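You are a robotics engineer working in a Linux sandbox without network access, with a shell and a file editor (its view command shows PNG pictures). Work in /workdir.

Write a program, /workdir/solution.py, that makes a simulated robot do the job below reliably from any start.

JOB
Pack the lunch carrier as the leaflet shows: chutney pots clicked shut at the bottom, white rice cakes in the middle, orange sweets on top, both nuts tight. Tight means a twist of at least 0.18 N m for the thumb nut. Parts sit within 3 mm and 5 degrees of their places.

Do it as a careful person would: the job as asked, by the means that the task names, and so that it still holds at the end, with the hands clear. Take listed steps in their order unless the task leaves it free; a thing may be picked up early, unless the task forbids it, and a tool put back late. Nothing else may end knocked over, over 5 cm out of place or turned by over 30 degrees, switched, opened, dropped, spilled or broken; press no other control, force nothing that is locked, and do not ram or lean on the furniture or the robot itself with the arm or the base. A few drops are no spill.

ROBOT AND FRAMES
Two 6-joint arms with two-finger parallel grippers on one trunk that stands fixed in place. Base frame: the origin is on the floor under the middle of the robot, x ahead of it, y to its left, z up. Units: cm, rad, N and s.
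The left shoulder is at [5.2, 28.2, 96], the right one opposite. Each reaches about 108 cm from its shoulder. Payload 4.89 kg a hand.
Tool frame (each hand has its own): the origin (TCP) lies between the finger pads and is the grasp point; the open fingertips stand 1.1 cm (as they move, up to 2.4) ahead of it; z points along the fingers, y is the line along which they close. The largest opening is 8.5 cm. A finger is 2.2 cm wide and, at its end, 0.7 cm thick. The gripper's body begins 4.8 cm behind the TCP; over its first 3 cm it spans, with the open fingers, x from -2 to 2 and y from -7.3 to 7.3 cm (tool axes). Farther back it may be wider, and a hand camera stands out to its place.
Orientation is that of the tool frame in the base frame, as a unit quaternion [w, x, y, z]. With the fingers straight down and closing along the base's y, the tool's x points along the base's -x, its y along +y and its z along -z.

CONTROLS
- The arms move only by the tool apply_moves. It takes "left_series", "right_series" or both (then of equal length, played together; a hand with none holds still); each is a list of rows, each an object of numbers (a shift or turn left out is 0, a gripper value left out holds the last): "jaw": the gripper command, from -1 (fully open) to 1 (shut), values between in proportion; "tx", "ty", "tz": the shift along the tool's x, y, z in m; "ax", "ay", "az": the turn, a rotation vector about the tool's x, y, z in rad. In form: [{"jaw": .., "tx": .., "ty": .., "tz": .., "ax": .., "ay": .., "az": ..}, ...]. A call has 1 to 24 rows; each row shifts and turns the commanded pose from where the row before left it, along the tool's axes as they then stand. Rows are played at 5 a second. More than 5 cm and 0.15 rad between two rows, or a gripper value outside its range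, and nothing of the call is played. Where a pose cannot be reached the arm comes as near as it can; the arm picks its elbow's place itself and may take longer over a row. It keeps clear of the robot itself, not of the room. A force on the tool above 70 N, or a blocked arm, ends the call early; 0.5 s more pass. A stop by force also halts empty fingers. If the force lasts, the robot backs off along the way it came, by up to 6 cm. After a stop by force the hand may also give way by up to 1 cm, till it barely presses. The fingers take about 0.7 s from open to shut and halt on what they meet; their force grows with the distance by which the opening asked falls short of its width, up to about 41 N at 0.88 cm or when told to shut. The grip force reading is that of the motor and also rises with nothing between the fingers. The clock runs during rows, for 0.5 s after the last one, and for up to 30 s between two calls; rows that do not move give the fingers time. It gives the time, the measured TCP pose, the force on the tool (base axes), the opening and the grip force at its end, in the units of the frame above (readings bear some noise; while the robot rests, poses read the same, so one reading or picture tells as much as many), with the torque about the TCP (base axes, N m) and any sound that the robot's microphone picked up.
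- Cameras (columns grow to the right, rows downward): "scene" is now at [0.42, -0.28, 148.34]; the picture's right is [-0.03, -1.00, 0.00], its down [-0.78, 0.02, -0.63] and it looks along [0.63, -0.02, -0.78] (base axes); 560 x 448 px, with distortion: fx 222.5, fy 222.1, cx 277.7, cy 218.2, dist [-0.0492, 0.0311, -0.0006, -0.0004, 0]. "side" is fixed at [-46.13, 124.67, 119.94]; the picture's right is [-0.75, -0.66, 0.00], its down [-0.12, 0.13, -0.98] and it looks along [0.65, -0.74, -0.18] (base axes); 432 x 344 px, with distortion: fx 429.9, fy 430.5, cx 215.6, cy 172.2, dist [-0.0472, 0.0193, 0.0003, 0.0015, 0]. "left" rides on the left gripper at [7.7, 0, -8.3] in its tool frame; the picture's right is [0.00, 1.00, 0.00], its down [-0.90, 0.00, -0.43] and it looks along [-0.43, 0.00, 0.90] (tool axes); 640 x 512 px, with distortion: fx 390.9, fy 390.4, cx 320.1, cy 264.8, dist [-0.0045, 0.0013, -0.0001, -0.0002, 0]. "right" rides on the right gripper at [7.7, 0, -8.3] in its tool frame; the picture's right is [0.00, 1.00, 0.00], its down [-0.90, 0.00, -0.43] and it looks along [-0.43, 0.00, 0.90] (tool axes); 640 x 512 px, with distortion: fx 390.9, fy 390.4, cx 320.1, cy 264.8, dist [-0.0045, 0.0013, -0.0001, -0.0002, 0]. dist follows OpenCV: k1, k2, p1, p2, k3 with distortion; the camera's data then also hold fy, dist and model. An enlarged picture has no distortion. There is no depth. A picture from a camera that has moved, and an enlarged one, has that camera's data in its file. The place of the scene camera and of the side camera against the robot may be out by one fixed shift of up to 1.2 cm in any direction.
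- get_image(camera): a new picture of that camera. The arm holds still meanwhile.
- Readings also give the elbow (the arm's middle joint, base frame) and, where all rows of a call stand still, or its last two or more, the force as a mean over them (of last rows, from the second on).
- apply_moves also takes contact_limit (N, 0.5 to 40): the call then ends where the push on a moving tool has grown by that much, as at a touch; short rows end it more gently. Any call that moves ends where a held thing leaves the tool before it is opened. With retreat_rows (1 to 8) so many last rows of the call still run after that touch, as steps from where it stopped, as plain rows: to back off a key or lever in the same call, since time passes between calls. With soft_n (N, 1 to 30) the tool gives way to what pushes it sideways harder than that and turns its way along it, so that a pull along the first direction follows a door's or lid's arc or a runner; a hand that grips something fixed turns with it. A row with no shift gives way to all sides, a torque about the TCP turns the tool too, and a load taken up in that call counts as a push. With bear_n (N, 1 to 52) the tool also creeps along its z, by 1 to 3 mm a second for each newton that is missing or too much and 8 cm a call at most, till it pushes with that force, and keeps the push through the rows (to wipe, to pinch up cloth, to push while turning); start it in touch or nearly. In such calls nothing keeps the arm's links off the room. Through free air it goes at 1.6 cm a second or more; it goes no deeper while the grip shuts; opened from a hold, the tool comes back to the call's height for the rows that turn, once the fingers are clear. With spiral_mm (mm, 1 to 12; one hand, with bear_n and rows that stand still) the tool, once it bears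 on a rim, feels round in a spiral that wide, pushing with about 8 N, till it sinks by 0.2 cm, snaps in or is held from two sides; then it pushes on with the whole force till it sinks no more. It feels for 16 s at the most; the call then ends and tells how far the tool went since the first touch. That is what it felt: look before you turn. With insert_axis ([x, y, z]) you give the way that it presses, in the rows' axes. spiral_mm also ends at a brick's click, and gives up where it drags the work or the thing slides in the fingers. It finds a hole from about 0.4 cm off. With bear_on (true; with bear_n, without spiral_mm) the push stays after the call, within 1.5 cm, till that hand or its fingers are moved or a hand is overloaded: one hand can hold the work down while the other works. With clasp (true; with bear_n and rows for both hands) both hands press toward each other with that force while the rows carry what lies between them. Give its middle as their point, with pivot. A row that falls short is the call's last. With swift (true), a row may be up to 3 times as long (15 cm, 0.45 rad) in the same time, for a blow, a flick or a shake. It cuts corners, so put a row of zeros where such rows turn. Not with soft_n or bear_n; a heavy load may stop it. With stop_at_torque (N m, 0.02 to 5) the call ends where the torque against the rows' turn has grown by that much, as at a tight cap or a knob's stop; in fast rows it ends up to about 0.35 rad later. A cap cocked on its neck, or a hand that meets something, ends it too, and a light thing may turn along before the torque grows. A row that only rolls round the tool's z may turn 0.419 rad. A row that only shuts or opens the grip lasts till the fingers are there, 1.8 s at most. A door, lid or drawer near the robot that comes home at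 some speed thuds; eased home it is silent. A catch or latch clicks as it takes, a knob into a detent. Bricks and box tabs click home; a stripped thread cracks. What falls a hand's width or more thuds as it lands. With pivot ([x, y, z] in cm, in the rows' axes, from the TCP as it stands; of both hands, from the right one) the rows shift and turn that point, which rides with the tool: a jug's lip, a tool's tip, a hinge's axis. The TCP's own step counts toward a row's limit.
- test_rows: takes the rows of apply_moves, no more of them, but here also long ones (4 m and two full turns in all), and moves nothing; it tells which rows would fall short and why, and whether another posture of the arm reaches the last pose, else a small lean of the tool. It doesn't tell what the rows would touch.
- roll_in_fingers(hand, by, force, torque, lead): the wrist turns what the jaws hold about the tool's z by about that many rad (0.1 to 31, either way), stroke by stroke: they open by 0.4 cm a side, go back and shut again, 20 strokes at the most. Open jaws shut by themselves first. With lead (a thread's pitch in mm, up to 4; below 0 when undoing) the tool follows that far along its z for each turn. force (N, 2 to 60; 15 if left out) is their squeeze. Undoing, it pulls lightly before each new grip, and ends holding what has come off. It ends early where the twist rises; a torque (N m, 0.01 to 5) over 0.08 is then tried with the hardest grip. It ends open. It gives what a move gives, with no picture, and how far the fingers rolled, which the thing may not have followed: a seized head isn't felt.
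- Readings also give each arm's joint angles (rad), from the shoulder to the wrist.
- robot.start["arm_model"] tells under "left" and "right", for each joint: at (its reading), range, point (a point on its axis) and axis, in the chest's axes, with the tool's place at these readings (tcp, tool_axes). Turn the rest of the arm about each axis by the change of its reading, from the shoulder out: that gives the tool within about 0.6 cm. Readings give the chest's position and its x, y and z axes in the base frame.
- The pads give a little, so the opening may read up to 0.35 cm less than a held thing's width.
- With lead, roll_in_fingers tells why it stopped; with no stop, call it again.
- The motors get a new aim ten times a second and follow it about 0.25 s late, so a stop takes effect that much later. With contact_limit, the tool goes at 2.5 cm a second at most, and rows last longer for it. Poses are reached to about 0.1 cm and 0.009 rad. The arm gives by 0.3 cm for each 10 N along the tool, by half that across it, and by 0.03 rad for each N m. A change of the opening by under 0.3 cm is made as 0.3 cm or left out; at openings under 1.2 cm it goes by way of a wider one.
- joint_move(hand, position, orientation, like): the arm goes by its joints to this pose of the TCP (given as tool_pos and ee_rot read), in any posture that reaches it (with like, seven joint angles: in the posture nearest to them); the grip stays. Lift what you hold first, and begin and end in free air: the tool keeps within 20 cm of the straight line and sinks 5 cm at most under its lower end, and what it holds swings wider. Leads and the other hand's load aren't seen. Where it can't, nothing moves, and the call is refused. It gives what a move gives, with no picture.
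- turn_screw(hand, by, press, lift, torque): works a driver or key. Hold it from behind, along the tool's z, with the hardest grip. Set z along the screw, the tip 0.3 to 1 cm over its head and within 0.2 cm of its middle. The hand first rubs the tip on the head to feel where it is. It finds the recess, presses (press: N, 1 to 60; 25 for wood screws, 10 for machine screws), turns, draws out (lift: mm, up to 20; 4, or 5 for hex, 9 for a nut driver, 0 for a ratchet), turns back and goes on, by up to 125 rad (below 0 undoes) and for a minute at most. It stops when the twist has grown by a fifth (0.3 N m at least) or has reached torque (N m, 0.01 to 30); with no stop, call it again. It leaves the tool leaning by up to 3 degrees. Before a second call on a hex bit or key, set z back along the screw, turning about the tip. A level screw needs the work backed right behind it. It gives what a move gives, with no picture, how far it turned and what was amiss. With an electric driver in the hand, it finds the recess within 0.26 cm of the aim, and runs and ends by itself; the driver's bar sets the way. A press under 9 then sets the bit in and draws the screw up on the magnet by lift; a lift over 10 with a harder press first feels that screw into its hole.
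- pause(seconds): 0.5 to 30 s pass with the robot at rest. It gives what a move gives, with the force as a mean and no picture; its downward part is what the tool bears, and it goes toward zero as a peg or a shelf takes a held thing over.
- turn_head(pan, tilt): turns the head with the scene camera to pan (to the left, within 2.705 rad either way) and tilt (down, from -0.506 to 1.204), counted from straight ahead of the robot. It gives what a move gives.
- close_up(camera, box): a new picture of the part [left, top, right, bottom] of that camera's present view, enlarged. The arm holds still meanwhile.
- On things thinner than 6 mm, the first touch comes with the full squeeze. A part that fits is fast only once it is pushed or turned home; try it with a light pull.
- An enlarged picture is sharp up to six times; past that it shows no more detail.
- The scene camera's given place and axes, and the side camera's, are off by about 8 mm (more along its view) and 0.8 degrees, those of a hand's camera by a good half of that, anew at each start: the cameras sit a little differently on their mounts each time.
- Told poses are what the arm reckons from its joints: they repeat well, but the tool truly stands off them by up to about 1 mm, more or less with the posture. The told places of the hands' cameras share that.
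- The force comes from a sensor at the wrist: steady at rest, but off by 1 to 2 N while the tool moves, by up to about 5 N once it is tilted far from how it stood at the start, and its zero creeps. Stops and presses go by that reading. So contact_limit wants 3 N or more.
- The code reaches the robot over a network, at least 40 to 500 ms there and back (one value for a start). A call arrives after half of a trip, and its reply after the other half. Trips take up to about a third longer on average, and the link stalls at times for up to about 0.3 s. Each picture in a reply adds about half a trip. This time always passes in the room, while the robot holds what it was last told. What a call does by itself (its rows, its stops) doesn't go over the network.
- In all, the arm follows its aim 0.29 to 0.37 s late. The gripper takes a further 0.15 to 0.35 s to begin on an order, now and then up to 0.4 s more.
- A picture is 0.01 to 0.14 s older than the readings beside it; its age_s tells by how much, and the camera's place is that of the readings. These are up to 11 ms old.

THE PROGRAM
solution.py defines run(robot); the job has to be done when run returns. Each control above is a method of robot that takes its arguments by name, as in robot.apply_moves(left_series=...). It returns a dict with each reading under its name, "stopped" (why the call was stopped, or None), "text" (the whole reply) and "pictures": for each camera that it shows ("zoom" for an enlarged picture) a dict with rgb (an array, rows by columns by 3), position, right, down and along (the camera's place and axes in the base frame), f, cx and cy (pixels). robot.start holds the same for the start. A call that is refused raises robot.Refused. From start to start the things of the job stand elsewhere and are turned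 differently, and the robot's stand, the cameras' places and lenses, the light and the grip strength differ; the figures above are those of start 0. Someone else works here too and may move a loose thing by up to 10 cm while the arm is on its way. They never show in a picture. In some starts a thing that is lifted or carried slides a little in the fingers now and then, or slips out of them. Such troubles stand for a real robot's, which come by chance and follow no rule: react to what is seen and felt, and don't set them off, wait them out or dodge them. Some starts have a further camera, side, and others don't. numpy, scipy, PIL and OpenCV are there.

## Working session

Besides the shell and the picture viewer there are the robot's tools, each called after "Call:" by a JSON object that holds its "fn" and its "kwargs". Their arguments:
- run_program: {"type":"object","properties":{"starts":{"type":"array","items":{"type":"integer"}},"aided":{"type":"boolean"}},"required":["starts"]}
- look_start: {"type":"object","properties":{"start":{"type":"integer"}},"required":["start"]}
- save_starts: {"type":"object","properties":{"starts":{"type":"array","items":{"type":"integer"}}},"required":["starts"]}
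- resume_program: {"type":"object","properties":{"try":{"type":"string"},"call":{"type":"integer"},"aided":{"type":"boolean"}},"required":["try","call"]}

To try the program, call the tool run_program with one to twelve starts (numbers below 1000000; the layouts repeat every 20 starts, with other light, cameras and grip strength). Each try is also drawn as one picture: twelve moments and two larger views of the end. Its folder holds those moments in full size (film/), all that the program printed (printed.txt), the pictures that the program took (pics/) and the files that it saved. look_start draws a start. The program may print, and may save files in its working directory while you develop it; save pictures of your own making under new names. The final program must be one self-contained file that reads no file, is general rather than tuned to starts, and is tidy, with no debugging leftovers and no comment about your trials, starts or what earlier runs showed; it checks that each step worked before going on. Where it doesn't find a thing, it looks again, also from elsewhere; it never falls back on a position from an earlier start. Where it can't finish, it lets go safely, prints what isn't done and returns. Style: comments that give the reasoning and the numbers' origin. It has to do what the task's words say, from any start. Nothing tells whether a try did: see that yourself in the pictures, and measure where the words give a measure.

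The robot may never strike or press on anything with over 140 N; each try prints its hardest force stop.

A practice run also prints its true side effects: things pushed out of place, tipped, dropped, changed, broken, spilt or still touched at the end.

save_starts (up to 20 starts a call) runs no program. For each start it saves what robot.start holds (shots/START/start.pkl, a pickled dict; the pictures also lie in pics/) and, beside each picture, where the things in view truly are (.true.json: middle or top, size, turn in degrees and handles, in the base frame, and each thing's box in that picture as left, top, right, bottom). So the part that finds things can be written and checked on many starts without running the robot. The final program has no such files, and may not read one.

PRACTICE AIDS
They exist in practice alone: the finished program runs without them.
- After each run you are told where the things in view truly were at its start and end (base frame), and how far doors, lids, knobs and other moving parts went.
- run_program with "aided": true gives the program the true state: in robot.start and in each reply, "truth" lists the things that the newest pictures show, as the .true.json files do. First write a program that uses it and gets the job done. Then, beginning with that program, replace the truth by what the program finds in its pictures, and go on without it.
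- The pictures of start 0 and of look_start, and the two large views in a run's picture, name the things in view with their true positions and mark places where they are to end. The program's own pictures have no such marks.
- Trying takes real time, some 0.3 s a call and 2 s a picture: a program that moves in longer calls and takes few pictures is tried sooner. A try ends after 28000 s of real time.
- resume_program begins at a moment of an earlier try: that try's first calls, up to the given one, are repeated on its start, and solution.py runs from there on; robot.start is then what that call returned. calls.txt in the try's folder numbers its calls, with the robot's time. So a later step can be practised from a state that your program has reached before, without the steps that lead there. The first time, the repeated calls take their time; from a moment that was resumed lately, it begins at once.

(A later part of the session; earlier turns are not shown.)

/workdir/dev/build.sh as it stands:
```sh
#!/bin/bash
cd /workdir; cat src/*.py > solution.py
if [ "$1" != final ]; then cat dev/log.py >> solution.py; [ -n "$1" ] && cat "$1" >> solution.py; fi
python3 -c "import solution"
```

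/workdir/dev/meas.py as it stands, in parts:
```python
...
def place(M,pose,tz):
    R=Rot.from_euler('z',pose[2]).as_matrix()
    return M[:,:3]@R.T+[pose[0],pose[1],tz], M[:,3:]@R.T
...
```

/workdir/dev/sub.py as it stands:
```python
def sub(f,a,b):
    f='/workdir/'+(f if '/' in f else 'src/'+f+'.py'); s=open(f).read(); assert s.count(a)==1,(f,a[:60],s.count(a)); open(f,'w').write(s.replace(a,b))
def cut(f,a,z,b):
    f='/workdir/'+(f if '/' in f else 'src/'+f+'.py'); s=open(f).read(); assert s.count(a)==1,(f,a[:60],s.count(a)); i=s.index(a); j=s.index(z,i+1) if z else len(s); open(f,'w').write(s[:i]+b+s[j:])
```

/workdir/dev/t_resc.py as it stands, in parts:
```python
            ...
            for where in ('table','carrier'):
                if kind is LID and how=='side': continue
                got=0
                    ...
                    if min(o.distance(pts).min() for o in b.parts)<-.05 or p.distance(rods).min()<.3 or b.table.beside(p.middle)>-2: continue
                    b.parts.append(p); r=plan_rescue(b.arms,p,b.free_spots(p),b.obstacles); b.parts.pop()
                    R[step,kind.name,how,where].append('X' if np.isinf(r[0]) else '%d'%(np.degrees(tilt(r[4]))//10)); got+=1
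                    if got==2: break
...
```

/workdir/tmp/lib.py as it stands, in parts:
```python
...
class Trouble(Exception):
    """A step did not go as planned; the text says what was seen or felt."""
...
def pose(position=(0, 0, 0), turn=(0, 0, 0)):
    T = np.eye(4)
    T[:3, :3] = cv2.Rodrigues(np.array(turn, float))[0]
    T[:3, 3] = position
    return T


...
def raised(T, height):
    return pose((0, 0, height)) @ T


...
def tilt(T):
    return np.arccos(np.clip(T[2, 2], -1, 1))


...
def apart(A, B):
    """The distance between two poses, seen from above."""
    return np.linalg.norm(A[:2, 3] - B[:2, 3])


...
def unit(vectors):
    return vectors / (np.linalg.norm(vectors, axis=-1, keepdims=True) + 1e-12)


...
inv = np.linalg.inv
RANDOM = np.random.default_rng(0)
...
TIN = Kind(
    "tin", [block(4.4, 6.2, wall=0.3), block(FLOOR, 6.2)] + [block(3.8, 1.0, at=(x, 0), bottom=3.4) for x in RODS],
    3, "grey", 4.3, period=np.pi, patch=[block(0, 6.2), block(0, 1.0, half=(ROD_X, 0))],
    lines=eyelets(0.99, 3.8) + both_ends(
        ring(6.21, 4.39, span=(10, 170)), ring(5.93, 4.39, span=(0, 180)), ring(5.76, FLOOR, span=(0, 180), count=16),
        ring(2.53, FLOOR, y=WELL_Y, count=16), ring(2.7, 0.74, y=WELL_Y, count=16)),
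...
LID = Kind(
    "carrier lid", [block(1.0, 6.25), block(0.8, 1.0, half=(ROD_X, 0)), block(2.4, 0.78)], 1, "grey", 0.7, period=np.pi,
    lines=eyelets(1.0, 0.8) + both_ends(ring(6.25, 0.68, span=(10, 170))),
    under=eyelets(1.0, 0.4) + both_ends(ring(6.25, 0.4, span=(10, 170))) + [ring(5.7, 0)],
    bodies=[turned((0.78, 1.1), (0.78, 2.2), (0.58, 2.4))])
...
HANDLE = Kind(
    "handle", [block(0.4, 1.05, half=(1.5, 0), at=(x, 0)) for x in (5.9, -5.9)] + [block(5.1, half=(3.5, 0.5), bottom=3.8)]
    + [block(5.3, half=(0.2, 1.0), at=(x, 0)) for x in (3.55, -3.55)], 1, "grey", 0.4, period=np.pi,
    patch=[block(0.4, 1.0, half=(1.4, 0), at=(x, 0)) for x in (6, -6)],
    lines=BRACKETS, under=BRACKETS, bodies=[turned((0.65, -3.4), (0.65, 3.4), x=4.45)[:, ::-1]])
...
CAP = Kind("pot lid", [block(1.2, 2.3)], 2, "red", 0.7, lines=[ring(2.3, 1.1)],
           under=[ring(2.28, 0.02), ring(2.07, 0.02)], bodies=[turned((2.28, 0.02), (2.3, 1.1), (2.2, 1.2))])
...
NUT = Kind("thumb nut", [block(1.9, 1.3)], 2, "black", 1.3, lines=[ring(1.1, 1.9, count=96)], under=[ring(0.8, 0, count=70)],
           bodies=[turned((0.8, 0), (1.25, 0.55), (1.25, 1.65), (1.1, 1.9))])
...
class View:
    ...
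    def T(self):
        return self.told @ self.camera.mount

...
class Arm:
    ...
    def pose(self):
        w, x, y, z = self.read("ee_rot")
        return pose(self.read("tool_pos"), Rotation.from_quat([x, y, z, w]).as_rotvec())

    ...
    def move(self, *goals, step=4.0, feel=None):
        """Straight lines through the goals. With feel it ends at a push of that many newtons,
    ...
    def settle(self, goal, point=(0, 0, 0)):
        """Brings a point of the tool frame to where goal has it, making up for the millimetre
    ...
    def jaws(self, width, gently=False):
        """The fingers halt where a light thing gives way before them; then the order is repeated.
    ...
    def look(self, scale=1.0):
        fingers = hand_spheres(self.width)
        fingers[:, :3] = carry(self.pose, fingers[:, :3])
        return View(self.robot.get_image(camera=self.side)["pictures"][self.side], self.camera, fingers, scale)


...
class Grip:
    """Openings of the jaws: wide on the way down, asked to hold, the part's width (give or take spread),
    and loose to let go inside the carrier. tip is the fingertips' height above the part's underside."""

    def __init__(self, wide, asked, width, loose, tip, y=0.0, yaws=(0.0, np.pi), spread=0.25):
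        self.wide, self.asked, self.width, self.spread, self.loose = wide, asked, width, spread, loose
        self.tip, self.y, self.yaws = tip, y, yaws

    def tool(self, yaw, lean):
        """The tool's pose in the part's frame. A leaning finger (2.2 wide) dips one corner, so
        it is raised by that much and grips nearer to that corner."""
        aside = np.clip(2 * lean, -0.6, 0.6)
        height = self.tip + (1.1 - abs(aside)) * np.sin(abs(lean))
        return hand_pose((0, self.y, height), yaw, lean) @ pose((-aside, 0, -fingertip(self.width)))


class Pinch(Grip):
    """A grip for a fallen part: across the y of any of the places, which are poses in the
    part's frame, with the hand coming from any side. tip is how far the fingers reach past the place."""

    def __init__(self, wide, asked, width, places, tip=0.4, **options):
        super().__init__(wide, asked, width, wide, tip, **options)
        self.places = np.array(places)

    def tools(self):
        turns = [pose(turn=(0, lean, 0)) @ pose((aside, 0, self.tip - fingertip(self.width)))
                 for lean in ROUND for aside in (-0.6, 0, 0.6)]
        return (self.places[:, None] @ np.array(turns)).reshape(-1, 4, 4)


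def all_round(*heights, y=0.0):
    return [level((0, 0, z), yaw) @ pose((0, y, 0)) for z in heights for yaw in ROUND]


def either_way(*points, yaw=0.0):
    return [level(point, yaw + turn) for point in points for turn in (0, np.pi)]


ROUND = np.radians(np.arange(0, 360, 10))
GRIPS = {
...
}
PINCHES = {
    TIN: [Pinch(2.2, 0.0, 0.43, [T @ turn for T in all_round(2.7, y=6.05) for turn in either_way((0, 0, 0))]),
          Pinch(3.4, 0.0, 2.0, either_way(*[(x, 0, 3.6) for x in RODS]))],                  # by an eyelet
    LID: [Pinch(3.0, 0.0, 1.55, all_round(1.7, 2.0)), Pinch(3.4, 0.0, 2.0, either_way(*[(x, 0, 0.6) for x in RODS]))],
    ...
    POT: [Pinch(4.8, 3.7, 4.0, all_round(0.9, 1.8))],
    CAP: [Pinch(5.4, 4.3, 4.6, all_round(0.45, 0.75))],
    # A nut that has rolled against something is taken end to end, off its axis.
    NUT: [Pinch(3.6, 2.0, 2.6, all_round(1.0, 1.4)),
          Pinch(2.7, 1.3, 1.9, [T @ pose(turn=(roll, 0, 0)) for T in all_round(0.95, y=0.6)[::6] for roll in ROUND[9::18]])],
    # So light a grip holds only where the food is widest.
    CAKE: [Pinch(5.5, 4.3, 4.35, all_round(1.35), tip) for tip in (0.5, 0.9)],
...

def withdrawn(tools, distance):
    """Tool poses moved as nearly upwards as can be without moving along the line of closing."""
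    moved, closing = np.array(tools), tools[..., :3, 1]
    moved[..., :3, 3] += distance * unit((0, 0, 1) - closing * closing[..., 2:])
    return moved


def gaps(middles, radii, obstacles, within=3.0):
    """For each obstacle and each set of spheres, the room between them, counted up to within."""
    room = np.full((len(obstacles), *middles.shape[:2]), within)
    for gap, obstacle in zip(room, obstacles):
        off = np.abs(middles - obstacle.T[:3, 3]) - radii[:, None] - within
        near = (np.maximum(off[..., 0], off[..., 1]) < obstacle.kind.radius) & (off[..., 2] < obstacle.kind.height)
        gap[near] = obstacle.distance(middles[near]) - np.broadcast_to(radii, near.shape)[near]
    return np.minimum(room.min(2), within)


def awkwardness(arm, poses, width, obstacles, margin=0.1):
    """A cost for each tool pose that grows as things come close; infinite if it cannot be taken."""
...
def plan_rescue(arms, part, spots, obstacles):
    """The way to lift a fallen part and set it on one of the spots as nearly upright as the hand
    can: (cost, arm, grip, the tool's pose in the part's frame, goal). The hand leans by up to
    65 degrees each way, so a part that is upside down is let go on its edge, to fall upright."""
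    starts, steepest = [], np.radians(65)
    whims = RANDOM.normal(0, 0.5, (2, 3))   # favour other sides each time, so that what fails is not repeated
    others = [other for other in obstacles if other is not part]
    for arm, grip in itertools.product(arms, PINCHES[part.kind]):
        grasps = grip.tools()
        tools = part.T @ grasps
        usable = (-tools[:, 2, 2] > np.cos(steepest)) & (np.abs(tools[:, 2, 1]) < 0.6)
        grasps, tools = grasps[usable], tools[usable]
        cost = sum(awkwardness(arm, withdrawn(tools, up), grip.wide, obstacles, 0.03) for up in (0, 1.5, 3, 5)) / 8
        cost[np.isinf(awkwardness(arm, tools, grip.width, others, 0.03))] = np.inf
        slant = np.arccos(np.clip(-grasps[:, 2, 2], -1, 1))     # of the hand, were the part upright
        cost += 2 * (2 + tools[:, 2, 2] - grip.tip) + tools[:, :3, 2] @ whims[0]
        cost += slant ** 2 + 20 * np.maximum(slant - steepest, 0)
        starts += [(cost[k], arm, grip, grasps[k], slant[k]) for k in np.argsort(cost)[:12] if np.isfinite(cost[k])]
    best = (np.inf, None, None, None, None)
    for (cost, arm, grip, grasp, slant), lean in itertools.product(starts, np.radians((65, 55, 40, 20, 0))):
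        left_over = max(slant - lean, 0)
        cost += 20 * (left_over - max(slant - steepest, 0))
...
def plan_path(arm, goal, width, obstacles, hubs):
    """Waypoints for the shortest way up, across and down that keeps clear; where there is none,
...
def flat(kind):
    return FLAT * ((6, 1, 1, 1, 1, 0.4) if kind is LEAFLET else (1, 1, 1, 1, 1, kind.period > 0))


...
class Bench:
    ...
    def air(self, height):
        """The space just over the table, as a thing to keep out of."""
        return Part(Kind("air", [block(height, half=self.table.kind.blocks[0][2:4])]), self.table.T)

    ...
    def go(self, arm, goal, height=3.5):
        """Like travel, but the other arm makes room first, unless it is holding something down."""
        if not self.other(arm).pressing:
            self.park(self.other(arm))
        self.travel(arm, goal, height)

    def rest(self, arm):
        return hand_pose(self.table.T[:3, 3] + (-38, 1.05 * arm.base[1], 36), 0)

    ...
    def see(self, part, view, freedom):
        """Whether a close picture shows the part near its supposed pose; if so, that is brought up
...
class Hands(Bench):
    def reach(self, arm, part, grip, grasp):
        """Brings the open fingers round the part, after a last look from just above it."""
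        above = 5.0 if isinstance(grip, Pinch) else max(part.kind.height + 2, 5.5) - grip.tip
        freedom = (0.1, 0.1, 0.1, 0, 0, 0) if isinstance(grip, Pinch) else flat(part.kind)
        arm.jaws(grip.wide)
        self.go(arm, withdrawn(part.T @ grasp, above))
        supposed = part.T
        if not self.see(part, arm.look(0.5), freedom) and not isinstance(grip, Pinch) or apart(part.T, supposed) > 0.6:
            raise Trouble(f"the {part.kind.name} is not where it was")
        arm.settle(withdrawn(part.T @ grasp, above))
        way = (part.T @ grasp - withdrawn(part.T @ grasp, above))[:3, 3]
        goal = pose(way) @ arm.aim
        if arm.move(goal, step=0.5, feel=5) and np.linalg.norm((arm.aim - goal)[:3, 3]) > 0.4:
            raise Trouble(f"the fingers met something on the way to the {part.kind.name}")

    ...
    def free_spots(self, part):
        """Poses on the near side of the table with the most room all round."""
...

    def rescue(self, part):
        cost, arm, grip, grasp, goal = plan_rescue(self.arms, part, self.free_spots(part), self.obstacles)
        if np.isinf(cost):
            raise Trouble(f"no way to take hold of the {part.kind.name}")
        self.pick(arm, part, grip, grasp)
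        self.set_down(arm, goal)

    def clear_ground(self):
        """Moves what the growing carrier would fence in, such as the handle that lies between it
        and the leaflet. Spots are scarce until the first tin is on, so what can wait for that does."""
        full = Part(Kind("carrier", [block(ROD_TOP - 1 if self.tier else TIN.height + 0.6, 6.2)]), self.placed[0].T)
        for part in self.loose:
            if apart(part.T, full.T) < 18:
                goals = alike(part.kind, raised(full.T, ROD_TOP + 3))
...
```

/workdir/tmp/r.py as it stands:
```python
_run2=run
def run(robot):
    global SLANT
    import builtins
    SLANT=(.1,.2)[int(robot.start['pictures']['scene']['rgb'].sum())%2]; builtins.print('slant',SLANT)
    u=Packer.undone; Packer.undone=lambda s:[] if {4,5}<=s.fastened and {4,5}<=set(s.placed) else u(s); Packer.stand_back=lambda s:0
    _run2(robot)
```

```bash
cd /workdir && cat > tmp/e.py <<'E'
import sys; sys.path.insert(0,'dev')
from sub import *
sub('e_plan','''tip is how far the fingers reach past the place."""

    def __init__(self, wide, asked, width, places, tip=0.4, **options):
        super().__init__(wide, asked, width, wide, tip, **options)
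        self.places = np.array(places)
''','''tip is how far the fingers reach past the place.
    They come down from above, or head_on, along their own length."""

    def __init__(self, wide, asked, width, places, tip=0.4, head_on=False, **options):
        super().__init__(wide, asked, width, wide, tip, **options)
        self.places, self.head_on = np.array(places), head_on
''')
sub('e_plan','''above the part's underside."""

''','''above the part's underside."""

    head_on = False

''')
sub('e_plan','''PINCHES = {
    TIN: [Pinch(2.2, 0.0, 0.43, [T @ turn for T in all_round(2.7, y=6.05) for turn in either_way((0, 0, 0))]),
''','''WALL = [T @ turn for T in all_round(2.7, y=6.05) for turn in either_way((0, 0, 0))]
PINCHES = {
    # A tin that stands like a wheel is reached into through its mouth.
    TIN: [Pinch(2.2, 0.0, 0.43, WALL), Pinch(2.4, 0.0, 0.43, WALL, head_on=True),
''')
sub('e_plan','''    CAP: [Pinch(5.4, 4.3, 4.6, all_round(0.45, 0.75))],
    # A nut that has rolled against something is taken end to end, off its axis.
    NUT: [Pinch(3.6, 2.0, 2.6, all_round(1.0, 1.4)),
          Pinch(2.7, 1.3, 1.9, [T @ pose(turn=(roll, 0, 0)) for T in all_round(0.95, y=0.6)[::6] for roll in ROUND[9::18]])],
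''','''    # What has rolled against something is taken end to end, off its axis.
    CAP: [Pinch(5.4, 4.3, 4.6, all_round(0.45, 0.75)), Pinch(2.2, 0.0, 1.2, end_to_end(0.6, 1.3), head_on=True)],
    NUT: [Pinch(3.6, 2.0, 2.6, all_round(1.0, 1.4)), Pinch(2.7, 1.3, 1.9, end_to_end(0.95, 0.6))],
''')
sub('e_plan','''ROUND = np.radians''','''def end_to_end(height, radius):
    return [T @ pose(turn=(roll, 0, 0)) for T in all_round(height, y=radius)[::6] for roll in (np.pi / 2, -np.pi / 2)]


ROUND = np.radians''')
cut('e_plan','def withdrawn(','def gaps(','''def withdrawn(tools, distance, head_on=False):
    """Tool poses moved straight back, or else as nearly upwards as can be without moving along the line of closing."""
    moved, closing = np.array(tools), tools[..., :3, 1]
    moved[..., :3, 3] += distance * (-tools[..., :3, 2] if head_on else unit((0, 0, 1) - closing * closing[..., 2:]))
    return moved


''')
sub('e_plan','& (np.abs(tools[:, 2, 1]) < 0.6)','& (grip.head_on | (np.abs(tools[:, 2, 1]) < 0.6))')
sub('e_plan','''        cost = sum(awkwardness(arm, withdrawn(tools, up), grip.wide, obstacles, 0.03) for up in (0, 1.5, 3, 5)) / 8
''','''        way = [withdrawn(tools, distance, grip.head_on) for distance in (0, 1.5, 3, 5)]
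        cost = grip.head_on + sum(awkwardness(arm, poses, grip.wide, obstacles, 0.03) for poses in way) / 8
''')
cut('g_pack','        above = 5.0 if isinstance','            raise Trouble(f"the fingers met something on','''        fallen = isinstance(grip, Pinch)
        distance = 5.0 if fallen else max(part.kind.height + 2, 5.5) - grip.tip
        back = withdrawn(part.T @ grasp, distance, grip.head_on) @ inv(part.T @ grasp)
        arm.jaws(grip.wide)
        self.go(arm, back @ part.T @ grasp)
        supposed = part.T
        seen = self.see(part, arm.look(0.5), (0.1, 0.1, 0.1, 0, 0, 0) if fallen else flat(part.kind))
        if not (seen or fallen) or apart(part.T, supposed) > 0.6:
            raise Trouble(f"the {part.kind.name} is not where it was")
        arm.settle(back @ part.T @ grasp)
        goal = inv(back) @ arm.aim
        if arm.move(goal, step=0.22 if fallen else 0.5, feel=5) and np.linalg.norm((arm.aim - goal)[:3, 3]) > 0.4:
''')
cut('g_pack','    def rescue(','        self.pick(arm, part, grip, grasp)','''    def rescue(self, part):
        """Sets a fallen part upright on a free spot. Where a finger has no room beside it, the hand is
        aimed up to a centimetre off, so that this finger edges the part away from what it lies against."""
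        lies, spots = part.T, self.free_spots(part)
        for aside in np.linspace(0, 1, 20):
            part.T = pose((*aside * unit(RANDOM.normal(size=2)), 0)) @ lies
            cost, arm, grip, grasp, goal = plan_rescue(self.arms, part, spots, self.obstacles)
            if np.isfinite(cost):
                break
        else:
            part.T = lies
            raise Trouble(f"no way to take hold of the {part.kind.name}")
''')
sub('dev/t_resc.py','''r=plan_rescue(b.arms,p,b.free_spots(p),b.obstacles); b.parts.pop()
                    R[step,kind.name,how,where].append('X' if np.isinf(r[0]) else '%d'%(np.degrees(tilt(r[4]))//10)); got+=1''','''o=[]
                    def pick(arm,part,grip,grasp):
                        hubs=b.table.T[:3,3]+[(-22,.2*arm.base[1],32),(-18,.65*arm.base[1],32)]; o.extend(['h'*grip.head_on+'s'*(apart(part.T,T)>0),grasp,grip,hubs])
                        arm.aim=b.rest(arm); arm.held=None; plan_path(arm,withdrawn(part.T@grasp,5,grip.head_on),grip.wide,b.obstacles+[b.air(3.5)],hubs)
                    def sd(arm,goal):
                        arm.aim=raised(p.T@o[1],2); arm.held,arm.held_at=p,inv(o[1]); plan_path(arm,raised(goal@o[1],5.5),o[2].width,b.obstacles+[b.air(3.5)],o[3]); o[0]+='%d'%(np.degrees(tilt(goal))//10)
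                    b.pick,b.set_down=pick,sd
                    try: Hands.rescue(b,p)
                    except Trouble as e: o=['X' if 'hold' in str(e) else 'PATH']
                    b.parts.pop(); R[step,kind.name,how,where].append(o[0]); got+=1''')
sub('dev/t_resc.py',"'s'*(apart(part.T,T)>0)","'s'*int(apart(part.T,T)>0)")
sub('dev/t_resc.py',"if kind is LID and how=='side'","if (kind,how) in((LID,'side'),(HANDLE,'down'))")
E
python3 tmp/e.py; dev/build.sh; export OMP_NUM_THREADS=1 OPENBLAS_NUM_THREADS=1; (STEPS="1 3 5" timeout 560 python3 dev/t_resc.py 0 1 2 3 4 5 > tmp/a.txt 2>&1 & STEPS="6 8 11 14" timeout 560 python3 dev/t_resc.py 0 1 2 3 4 5 > tmp/b.txt 2>&1; wait); cat tmp/a.txt tmp/b.txt | grep -v "^\[\["
```

```text
(no output)
```

```bash
cd /workdir && sed -i "s/if (kind,how) in((LID,'side'),(HANDLE,'down'))/if kind is LID or how=='down' or (where=='table' and kind is not TIN)/" dev/t_resc.py; export OMP_NUM_THREADS=1 OPENBLAS_NUM_THREADS=1; (STEPS="1 3 5" timeout 560 python3 dev/t_resc.py 0 1 2 3 > tmp/a.txt 2>&1 & STEPS="6 8 11 14" timeout 560 python3 dev/t_resc.py 0 1 2 3 > tmp/b.txt 2>&1; wait); cat tmp/a.txt tmp/b.txt | grep -v "^\[\[" | tail -20 | cut -c1-200; echo "_resume('066_start121:85')" > tmp/r.py; dev/build.sh tmp/r.py
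```

```text
1 tin side carrier 1/8 hs0 h0 h0 h0 h0 h0 h0
1 tin side table 0/8 h0 h0 h0 h0 h0 h0 h0 h0
3 chutney pot side carrier 1/8 3 s2 2 0 0 s2 s2
5 pot lid side carrier 0/8 1 hs3 h3 h3 hs3 hs3 s3 h3
6 tin side carrier 0/8 h0 hs0 h0 h0 h0 h0 h0 h0
6 tin side table 1/8 h0 h0 h0 h0 h0 h0 h0
8 rice cake side carrier 3/8 3 s2 s0 s2 1
11 sweet side carrier 2/8 2 s1 0 0 s2 0
14 thumb nut side carrier 0/8 4 0 s0 0 2 0 4 2
```

```bash
cd /workdir && cat tmp/r.py && wc -l src/* solution.py && tail -5 solution.py
```

```text
_resume('066_start121:85')
    82 src/a_head.py
   186 src/b_parts.py
   296 src/c_vision.py
   124 src/c_vsearch.py
   168 src/d_arm.py
   209 src/e_plan.py
   306 src/f_job.py
   482 src/g_pack.py
  2005 solution.py
  3858 total
    try: _run(_Spy(robot))
    except Trouble as e: print('TROUBLE',e)
    finally:
        _pk.dump(_S['fits'],open('fits.pkl','wb')); _log('real %.0f s'%(_time.time()-t))
_resume('066_start121:85')
```

```bash
cd /workdir && ls runs | tail -12 && sed -n 75,95p runs/066_start121/calls.txt | cut -c1-200; tail -20 runs/066_start121/printed.txt | cut -c1-200
```

```text
065_start124
065_start125
065_start126
065_start127
066_start112
066_start117
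066_start118
066_start120
066_start121
066_start123
066_start125
066_start126
75 162.7 s get_image
76 187.2 s apply_moves
77 187.3 s get_image
78 211.7 s apply_moves
79 211.7 s get_image
80 215.1 s apply_moves
81 215.2 s get_image
82 218.1 s apply_moves
83 218.2 s get_image
84 221.8 s apply_moves
85 221.9 s get_image
86 233.2 s apply_moves
87 235.0 s apply_moves
88 239.5 s apply_moves
89 243.5 s apply_moves
90 243.6 s get_image
91 245.8 s apply_moves
92 245.8 s get_image
93 248.2 s apply_moves
94 248.3 s get_image
95 251.0 s apply_moves
85 Trouble: no way to take hold of the tin.
115 Trouble: no way to take hold of the tin.
145 Trouble: no way to take hold of the tin.
176 Trouble: no way to take hold of the tin.
206 Trouble: no way to take hold of the tin.
236 Trouble: no way to take hold of the tin.
267 Trouble: no way to take hold of the tin.
297 Trouble: no way to take hold of the tin.
327 Trouble: no way to take hold of the tin.
358 Trouble: no way to take hold of the tin.
388 Trouble: no way to take hold of the tin.
418 Trouble: no way to take hold of the tin.
449 Trouble: no way to take hold of the tin.
479 Trouble: no way to take hold of the tin.
509 Trouble: no way to take hold of the tin.
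540 Trouble: no way to take hold of the tin.
570 Trouble: no way to take hold of the tin.
600 Trouble: no way to take hold of the tin.
631 Trouble: no way to take hold of the tin.
631 Not done: placing a tin (step 1), placing a chutney pot (step 2), plac
```

```bash
cd /workdir && cat dev/log.py | sed -n 1,160p | cut -c1-220
```

```text
# ======== development logging (not part of the final program)
import pickle as _pk, time as _time, traceback as _tb
np.set_printoptions(precision=2, suppress=True, linewidth=200)
_N={'frame':'carrier frame','tin':'lunch tin','handle':'carrier handle','sweet':'sweet ball'}
_S=dict(truth=None,n=0,t=0,fits=[],f=None)
def _log(*a):
    print('%4d %6.1f'%(_S['n'],_S['t']),*a,file=_S['f'],flush=True)
class _Spy:
    def __init__(s,r): s._r=r; s.start=r.start; s.Refused=r.Refused
    def __getattr__(s,name):
        def call(**k):
            r=getattr(s._r,name)(**k); _S['n']+=1; _S['t']=r.get('time',_S['t'])
            if r.get('pictures'):
                _S['truth']=r.get('truth')
                for c,p in r['pictures'].items(): p['n']='%03d_%s'%(_S['n'],c); p['truth']=r.get('truth')
            h='left' if 'left_series' in k or k.get('hand')=='left' else 'right'
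            rows=k.get(h+'_series',[{}])
            if h+'_tool_pos' in r and (not _S.get('hush') or r['stopped'] or r.get('heard')) and (r['stopped'] or r.get('heard') or 'jaw' in rows[0] or 'contact_limit' in k or name!='apply_moves' or 'bear_n' in k or 'sto
                _log('    ',name[:5],h[0],{a:b for a,b in k.items() if 'series' not in a and a!='hand'} or '',r[h+'_tool_pos'],'F',r[h+'_ft_force'],'Mz',r[h+'_moment'][2],'w',r[h+'_grip_width'],'g',r[h+'_gripper_force'],
            return r
        return call
_vi=View.__init__
def _vinit(s,picture,*a,**k):
    _vi(s,picture,*a,**k); s.n=picture.get('n'); s.truth=picture.get('truth')
View.__init__=_vinit
def _err(part,truth):
    T=[t for t in truth or [] if t['name']==_N.get(part.kind.name,part.kind.name)]
    if not T: return ''
    c=carry(part.T,(0,0,part.kind.height/2)); t=min(T,key=lambda t:np.linalg.norm(t['centre']-c))
    return 'err %s tilt %s'%(c-t['centre'],t['tilt'])+(' yaw %.1f'%np.degrees(wrap(heading(part.T)-np.radians(t['yaw']),np.pi)) if part.kind.period else '')
def _record(part,T0,q,freedom,by,views,others):
    _S['fits'].append(dict(kind=part.kind.name,look=([n for n in('standing','held','fallen') if getattr(part.kind,n) is part.look]+['standing'])[0],T0=T0,T=part.T,q=q,freedom=freedom,by=by,views=[(v.n,v.camera.mount,v.ca
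_loc=locate
def locate(part,views,freedom,others=(),**k):
    T0=part.T; q=_loc(part,views,freedom,others,**k); d=inv(T0)@part.T
    by=[f.name for f in _tb.extract_stack()[:-1] if f.name not in('see','g','<genexpr>')][-1]
    _record(part,T0,q,freedom,by,views,others)
    if len(views)<4: _log('  fit',by,part.kind.name,'q %.2f'%q+(' c %.2f'%colour_share(part,views[0]) if part.kind in(POT,CAP,SWEET) else ''),'moved',d[:3,3],np.degrees(turn_of(d)).round(1),_err(part,views[-1].truth))
    return q
_pt=plan_transfer
def plan_transfer(arms,part,*a,**k):
    t=_time.time(); r=_pt(arms,part,*a,**k)
    _log('  plan',part.kind.name,part.T[:2,3],'cost %.2f'%r[0],*([r[1].side,'lean %.0f'%np.degrees(np.arcsin(-r[3][2,0])),'yaw %.0f -> %.0f'%tuple(np.degrees(heading(T@r[3]@FINGERS_DOWN)) for T in(r[2],r[4])),r[4][:3,3]]
    return r
def _wrap(cls,name,after=None,quiet=False):
    f=getattr(cls,name)
    def g(s,*a,**k):
        if not quiet: _log(name.upper(),*[x if isinstance(x,int) else getattr(x,'name',None) or x.kind.name for x in a if isinstance(x,(Kind,Part,int))])
        try: r=f(s,*a,**k)
        except Trouble as e: _log('!! TROUBLE in',name,e); raise
        if after: after(s,r,*a)
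        return r
    setattr(cls,name,g)
def _dump(s):
    return dict(table=(s.table.T,s.table.kind.blocks),parts=[(p.kind.name,p.T) for p in s.parts],placed={k:s.parts.index(p) for k,p in s.placed.items()},fastened=set(s.fastened),tight=list(s.to_tighten),parked=[a.parked 
def _restore(s,d):
    s.set_table(Part(Kind('table',d['table'][1]),d['table'][0])); K={k.name:k for k in KINDS}
    s.parts=[Part(K[k],T,K[k].fallen if tilt(T)>.02 else None) for k,T in d['parts']]; s.placed={k:s.parts[i] for k,i in d['placed'].items()}; s.busy=None if d['busy'] is None else s.arms[d['busy']]
    s.fastened,s.last_seen=d['fastened'],d['last']
    if d.get('parked'): s.to_tighten=d['tight']
    for i,a in enumerate(s.arms): a.parked=d['parked'][i] if 'parked' in d else a is not s.busy
    for a,(m,t,aim) in zip(s.arms,d['cams']): a.camera.mount,a.camera.table_tint,a.aim=m,t,aim
    if d['at']=='survey':
        try: s.survey(*d['args'])
        except Trouble as e: print(e)
_CK={}
def _check(name):
    f=getattr(Packer,name)
    def g(s,*a,**k):
        _CK[_S['n']]=dict(_dump(s),at=name,args=a); _pk.dump(_CK,open('ck.pkl','wb')); return f(s,*a,**k)
    setattr(Packer,name,g)
_check('advance'); _check('survey')
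def _resume(*specs):
    def prepare(s,*a):
        C=[(int(x.split(':')[1]),_pk.load(open('/workdir/runs/%s/ck.pkl'%x.split(':')[0],'rb'))) for x in specs]
        n,c=min(C,key=lambda nc:sum(np.abs(a.pose-cam[2]).sum() for a,cam in zip(s.arms,nc[1][nc[0]]['cams'])))
        _S['n']=n; _restore(s,c[n])
    Packer.prepare=prepare
for _n in('put','set_aside','survey','rescue','prepare','press_shut','run_down','tighten','empty_hand'):
    _wrap(Packer,_n)
_d=lambda p:'%s%s%s'%(p.kind.name,p.T[:3,3].round(1),'t%d'%np.degrees(tilt(p.T)) if tilt(p.T)>.01 else '')
_wrap(Bench,'calibrate',lambda s,r,a,*_:_log('  mount',a.camera.mount[:3,3],'z',r[1]))
_wrap(Bench,'take_stock',lambda s,r,*a:_log('  found',len(s.parts),*[_d(p) for p in s.parts if p not in list(s.placed.values())[1:]]))
_wrap(Bench,'examine',lambda s,r,*a:_log('  examined',r,_d(s.parts[-1]) if r else ''))
_wrap(Packer,'inspect',lambda s,r,*a:_log('  placed',*sorted(s.placed)),quiet=True)
_sf=Search.find
def _find(s,near,spread):
    t=_time.time(); r=_sf(s,near,spread); p=r[1]; q=agreement(p,s.views,s.known); truth=[t for v in s.views for t in v.truth or []]
    _record(p,pose(near),q,spread,'search',s.views,s.known)
    _log('  search',_d(p),'near',near,'views',len(s.views),'score %.2f q %.2f'%(r[0],q),_err(p,truth),'%.0fs'%(_time.time()-t)); return r
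Search.find=_find
_pr=plan_rescue
def plan_rescue(arms,part,*a):
    t=_time.time(); r=_pr(arms,part,*a)
    _log('  rescue plan',_d(part),'cost %.2f'%r[0],*([r[1].side,'width',r[2].width,'hand %.0f -> %.0f'%tuple(np.degrees(tilt(T@r[3]@FINGERS_DOWN)) for T in(part.T,r[4])),'goal',r[4][:3,3],'t%d'%np.degrees(tilt(r[4]))] if
    return r
_ph=plan_hold
def plan_hold(helper,*a):
    r=_ph(helper,*a); _log('  plan hold',helper.side,'cost %.2f'%r[0],'z',r[1][:3,2],'x',r[1][:3,0]); return r
_tw0=Arm.twist
def _tw1(s,angle,step=.4,**k):
    r=_tw0(s,angle,step,**k)
    if step<.4: _S.setdefault('M',[]).append('%.2f'%s.read('moment')[2] if step<.1 else '%.0f'%np.hypot(*s.force[:2])+'!'*r)
    return r
Arm.twist=_tw1
def _turns(name):
    f=getattr(Packer,name)
    def g(s,arm,*a):
        _S['M']=[]; _S['hush']=True
        try: return f(s,arm,*a)
        finally: _S['hush']=False; _log('  turns',name,arm.side,*_S['M'],'other',arm.reply[s.other(arm).side+'_ft_force'])
    setattr(Packer,name,g)
_turns('run_down'); _turns('tighten')
def print(*a,**k):
    import builtins
    if 'file' in k: return builtins.print(*a,**k)
    builtins.print(_S['n'],*[x[:400 if a[0]=='END' else 70].replace('Trouble: the ','') for x in a]); _log('!! PRINT',*a)
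def _report(truth):
    by=lambda n:[t for t in truth if t['name']==n]
    P=lambda t:level(t['centre'],np.radians(t['yaw']))
    if not by('carrier frame'): return 'no frame'
    F=P(by('carrier frame')[0])@level((0,0,-7.5)); out=[]
    for t in truth:
        k=[k for k in GRIPS if _N.get(k.name,k.name)==t['name']]
        if not k: continue
        k=k[0]; c=carry(inv(F),t['centre'])-(0,0,k.height/2); seats=[np.zeros(3)]
        for kk,b,o in STEPS.values(): seats.append(seats[b]+o)
        d=min((c-s+(0,0,{NUT:.6,CAP:.1}.get(k,0)) for s,st in zip(seats[1:],STEPS.values()) if st[0] is k),key=np.linalg.norm)
        out.append('%s %.2f%s'%(k.name.split()[-1],np.linalg.norm(d),'/t%d'%t['tilt'] if t['tilt'] else ''))
    return ' '.join(out)
_pa=Packer.pack
def _pack(s):
    r=_pa(s)
    if 'truth' in s.robot.start and len(s.placed)>12:
        T=[]; a=s.arms[1]; c=carry(s.placed[0].T,(0,0,6))
        for yaw,lean in ((-.7,.44),(.3,.44),(1.3,.44),(.3,-.44)):
            v=s.view(a,c,36,yaw,lean)
            for tr in (v.truth,s.robot.get_image(camera='scene')['truth'] if lean<0 else []):
                T=[u for u in T if not any(u['name']==t['name'] and np.linalg.norm(np.subtract(u['centre'],t['centre']))<1.5 for t in tr)]+list(tr)
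        print('END',_report(T))
    return r
Packer.pack=_pack
_run=run
def run(robot):
    _S['f']=open('log.txt','w'); t=_time.time()
    try: _run(_Spy(robot))
    except Trouble as e: print('TROUBLE',e)
    finally:
        _pk.dump(_S['fits'],open('fits.pkl','wb')); _log('real %.0f s'%(_time.time()-t))
```

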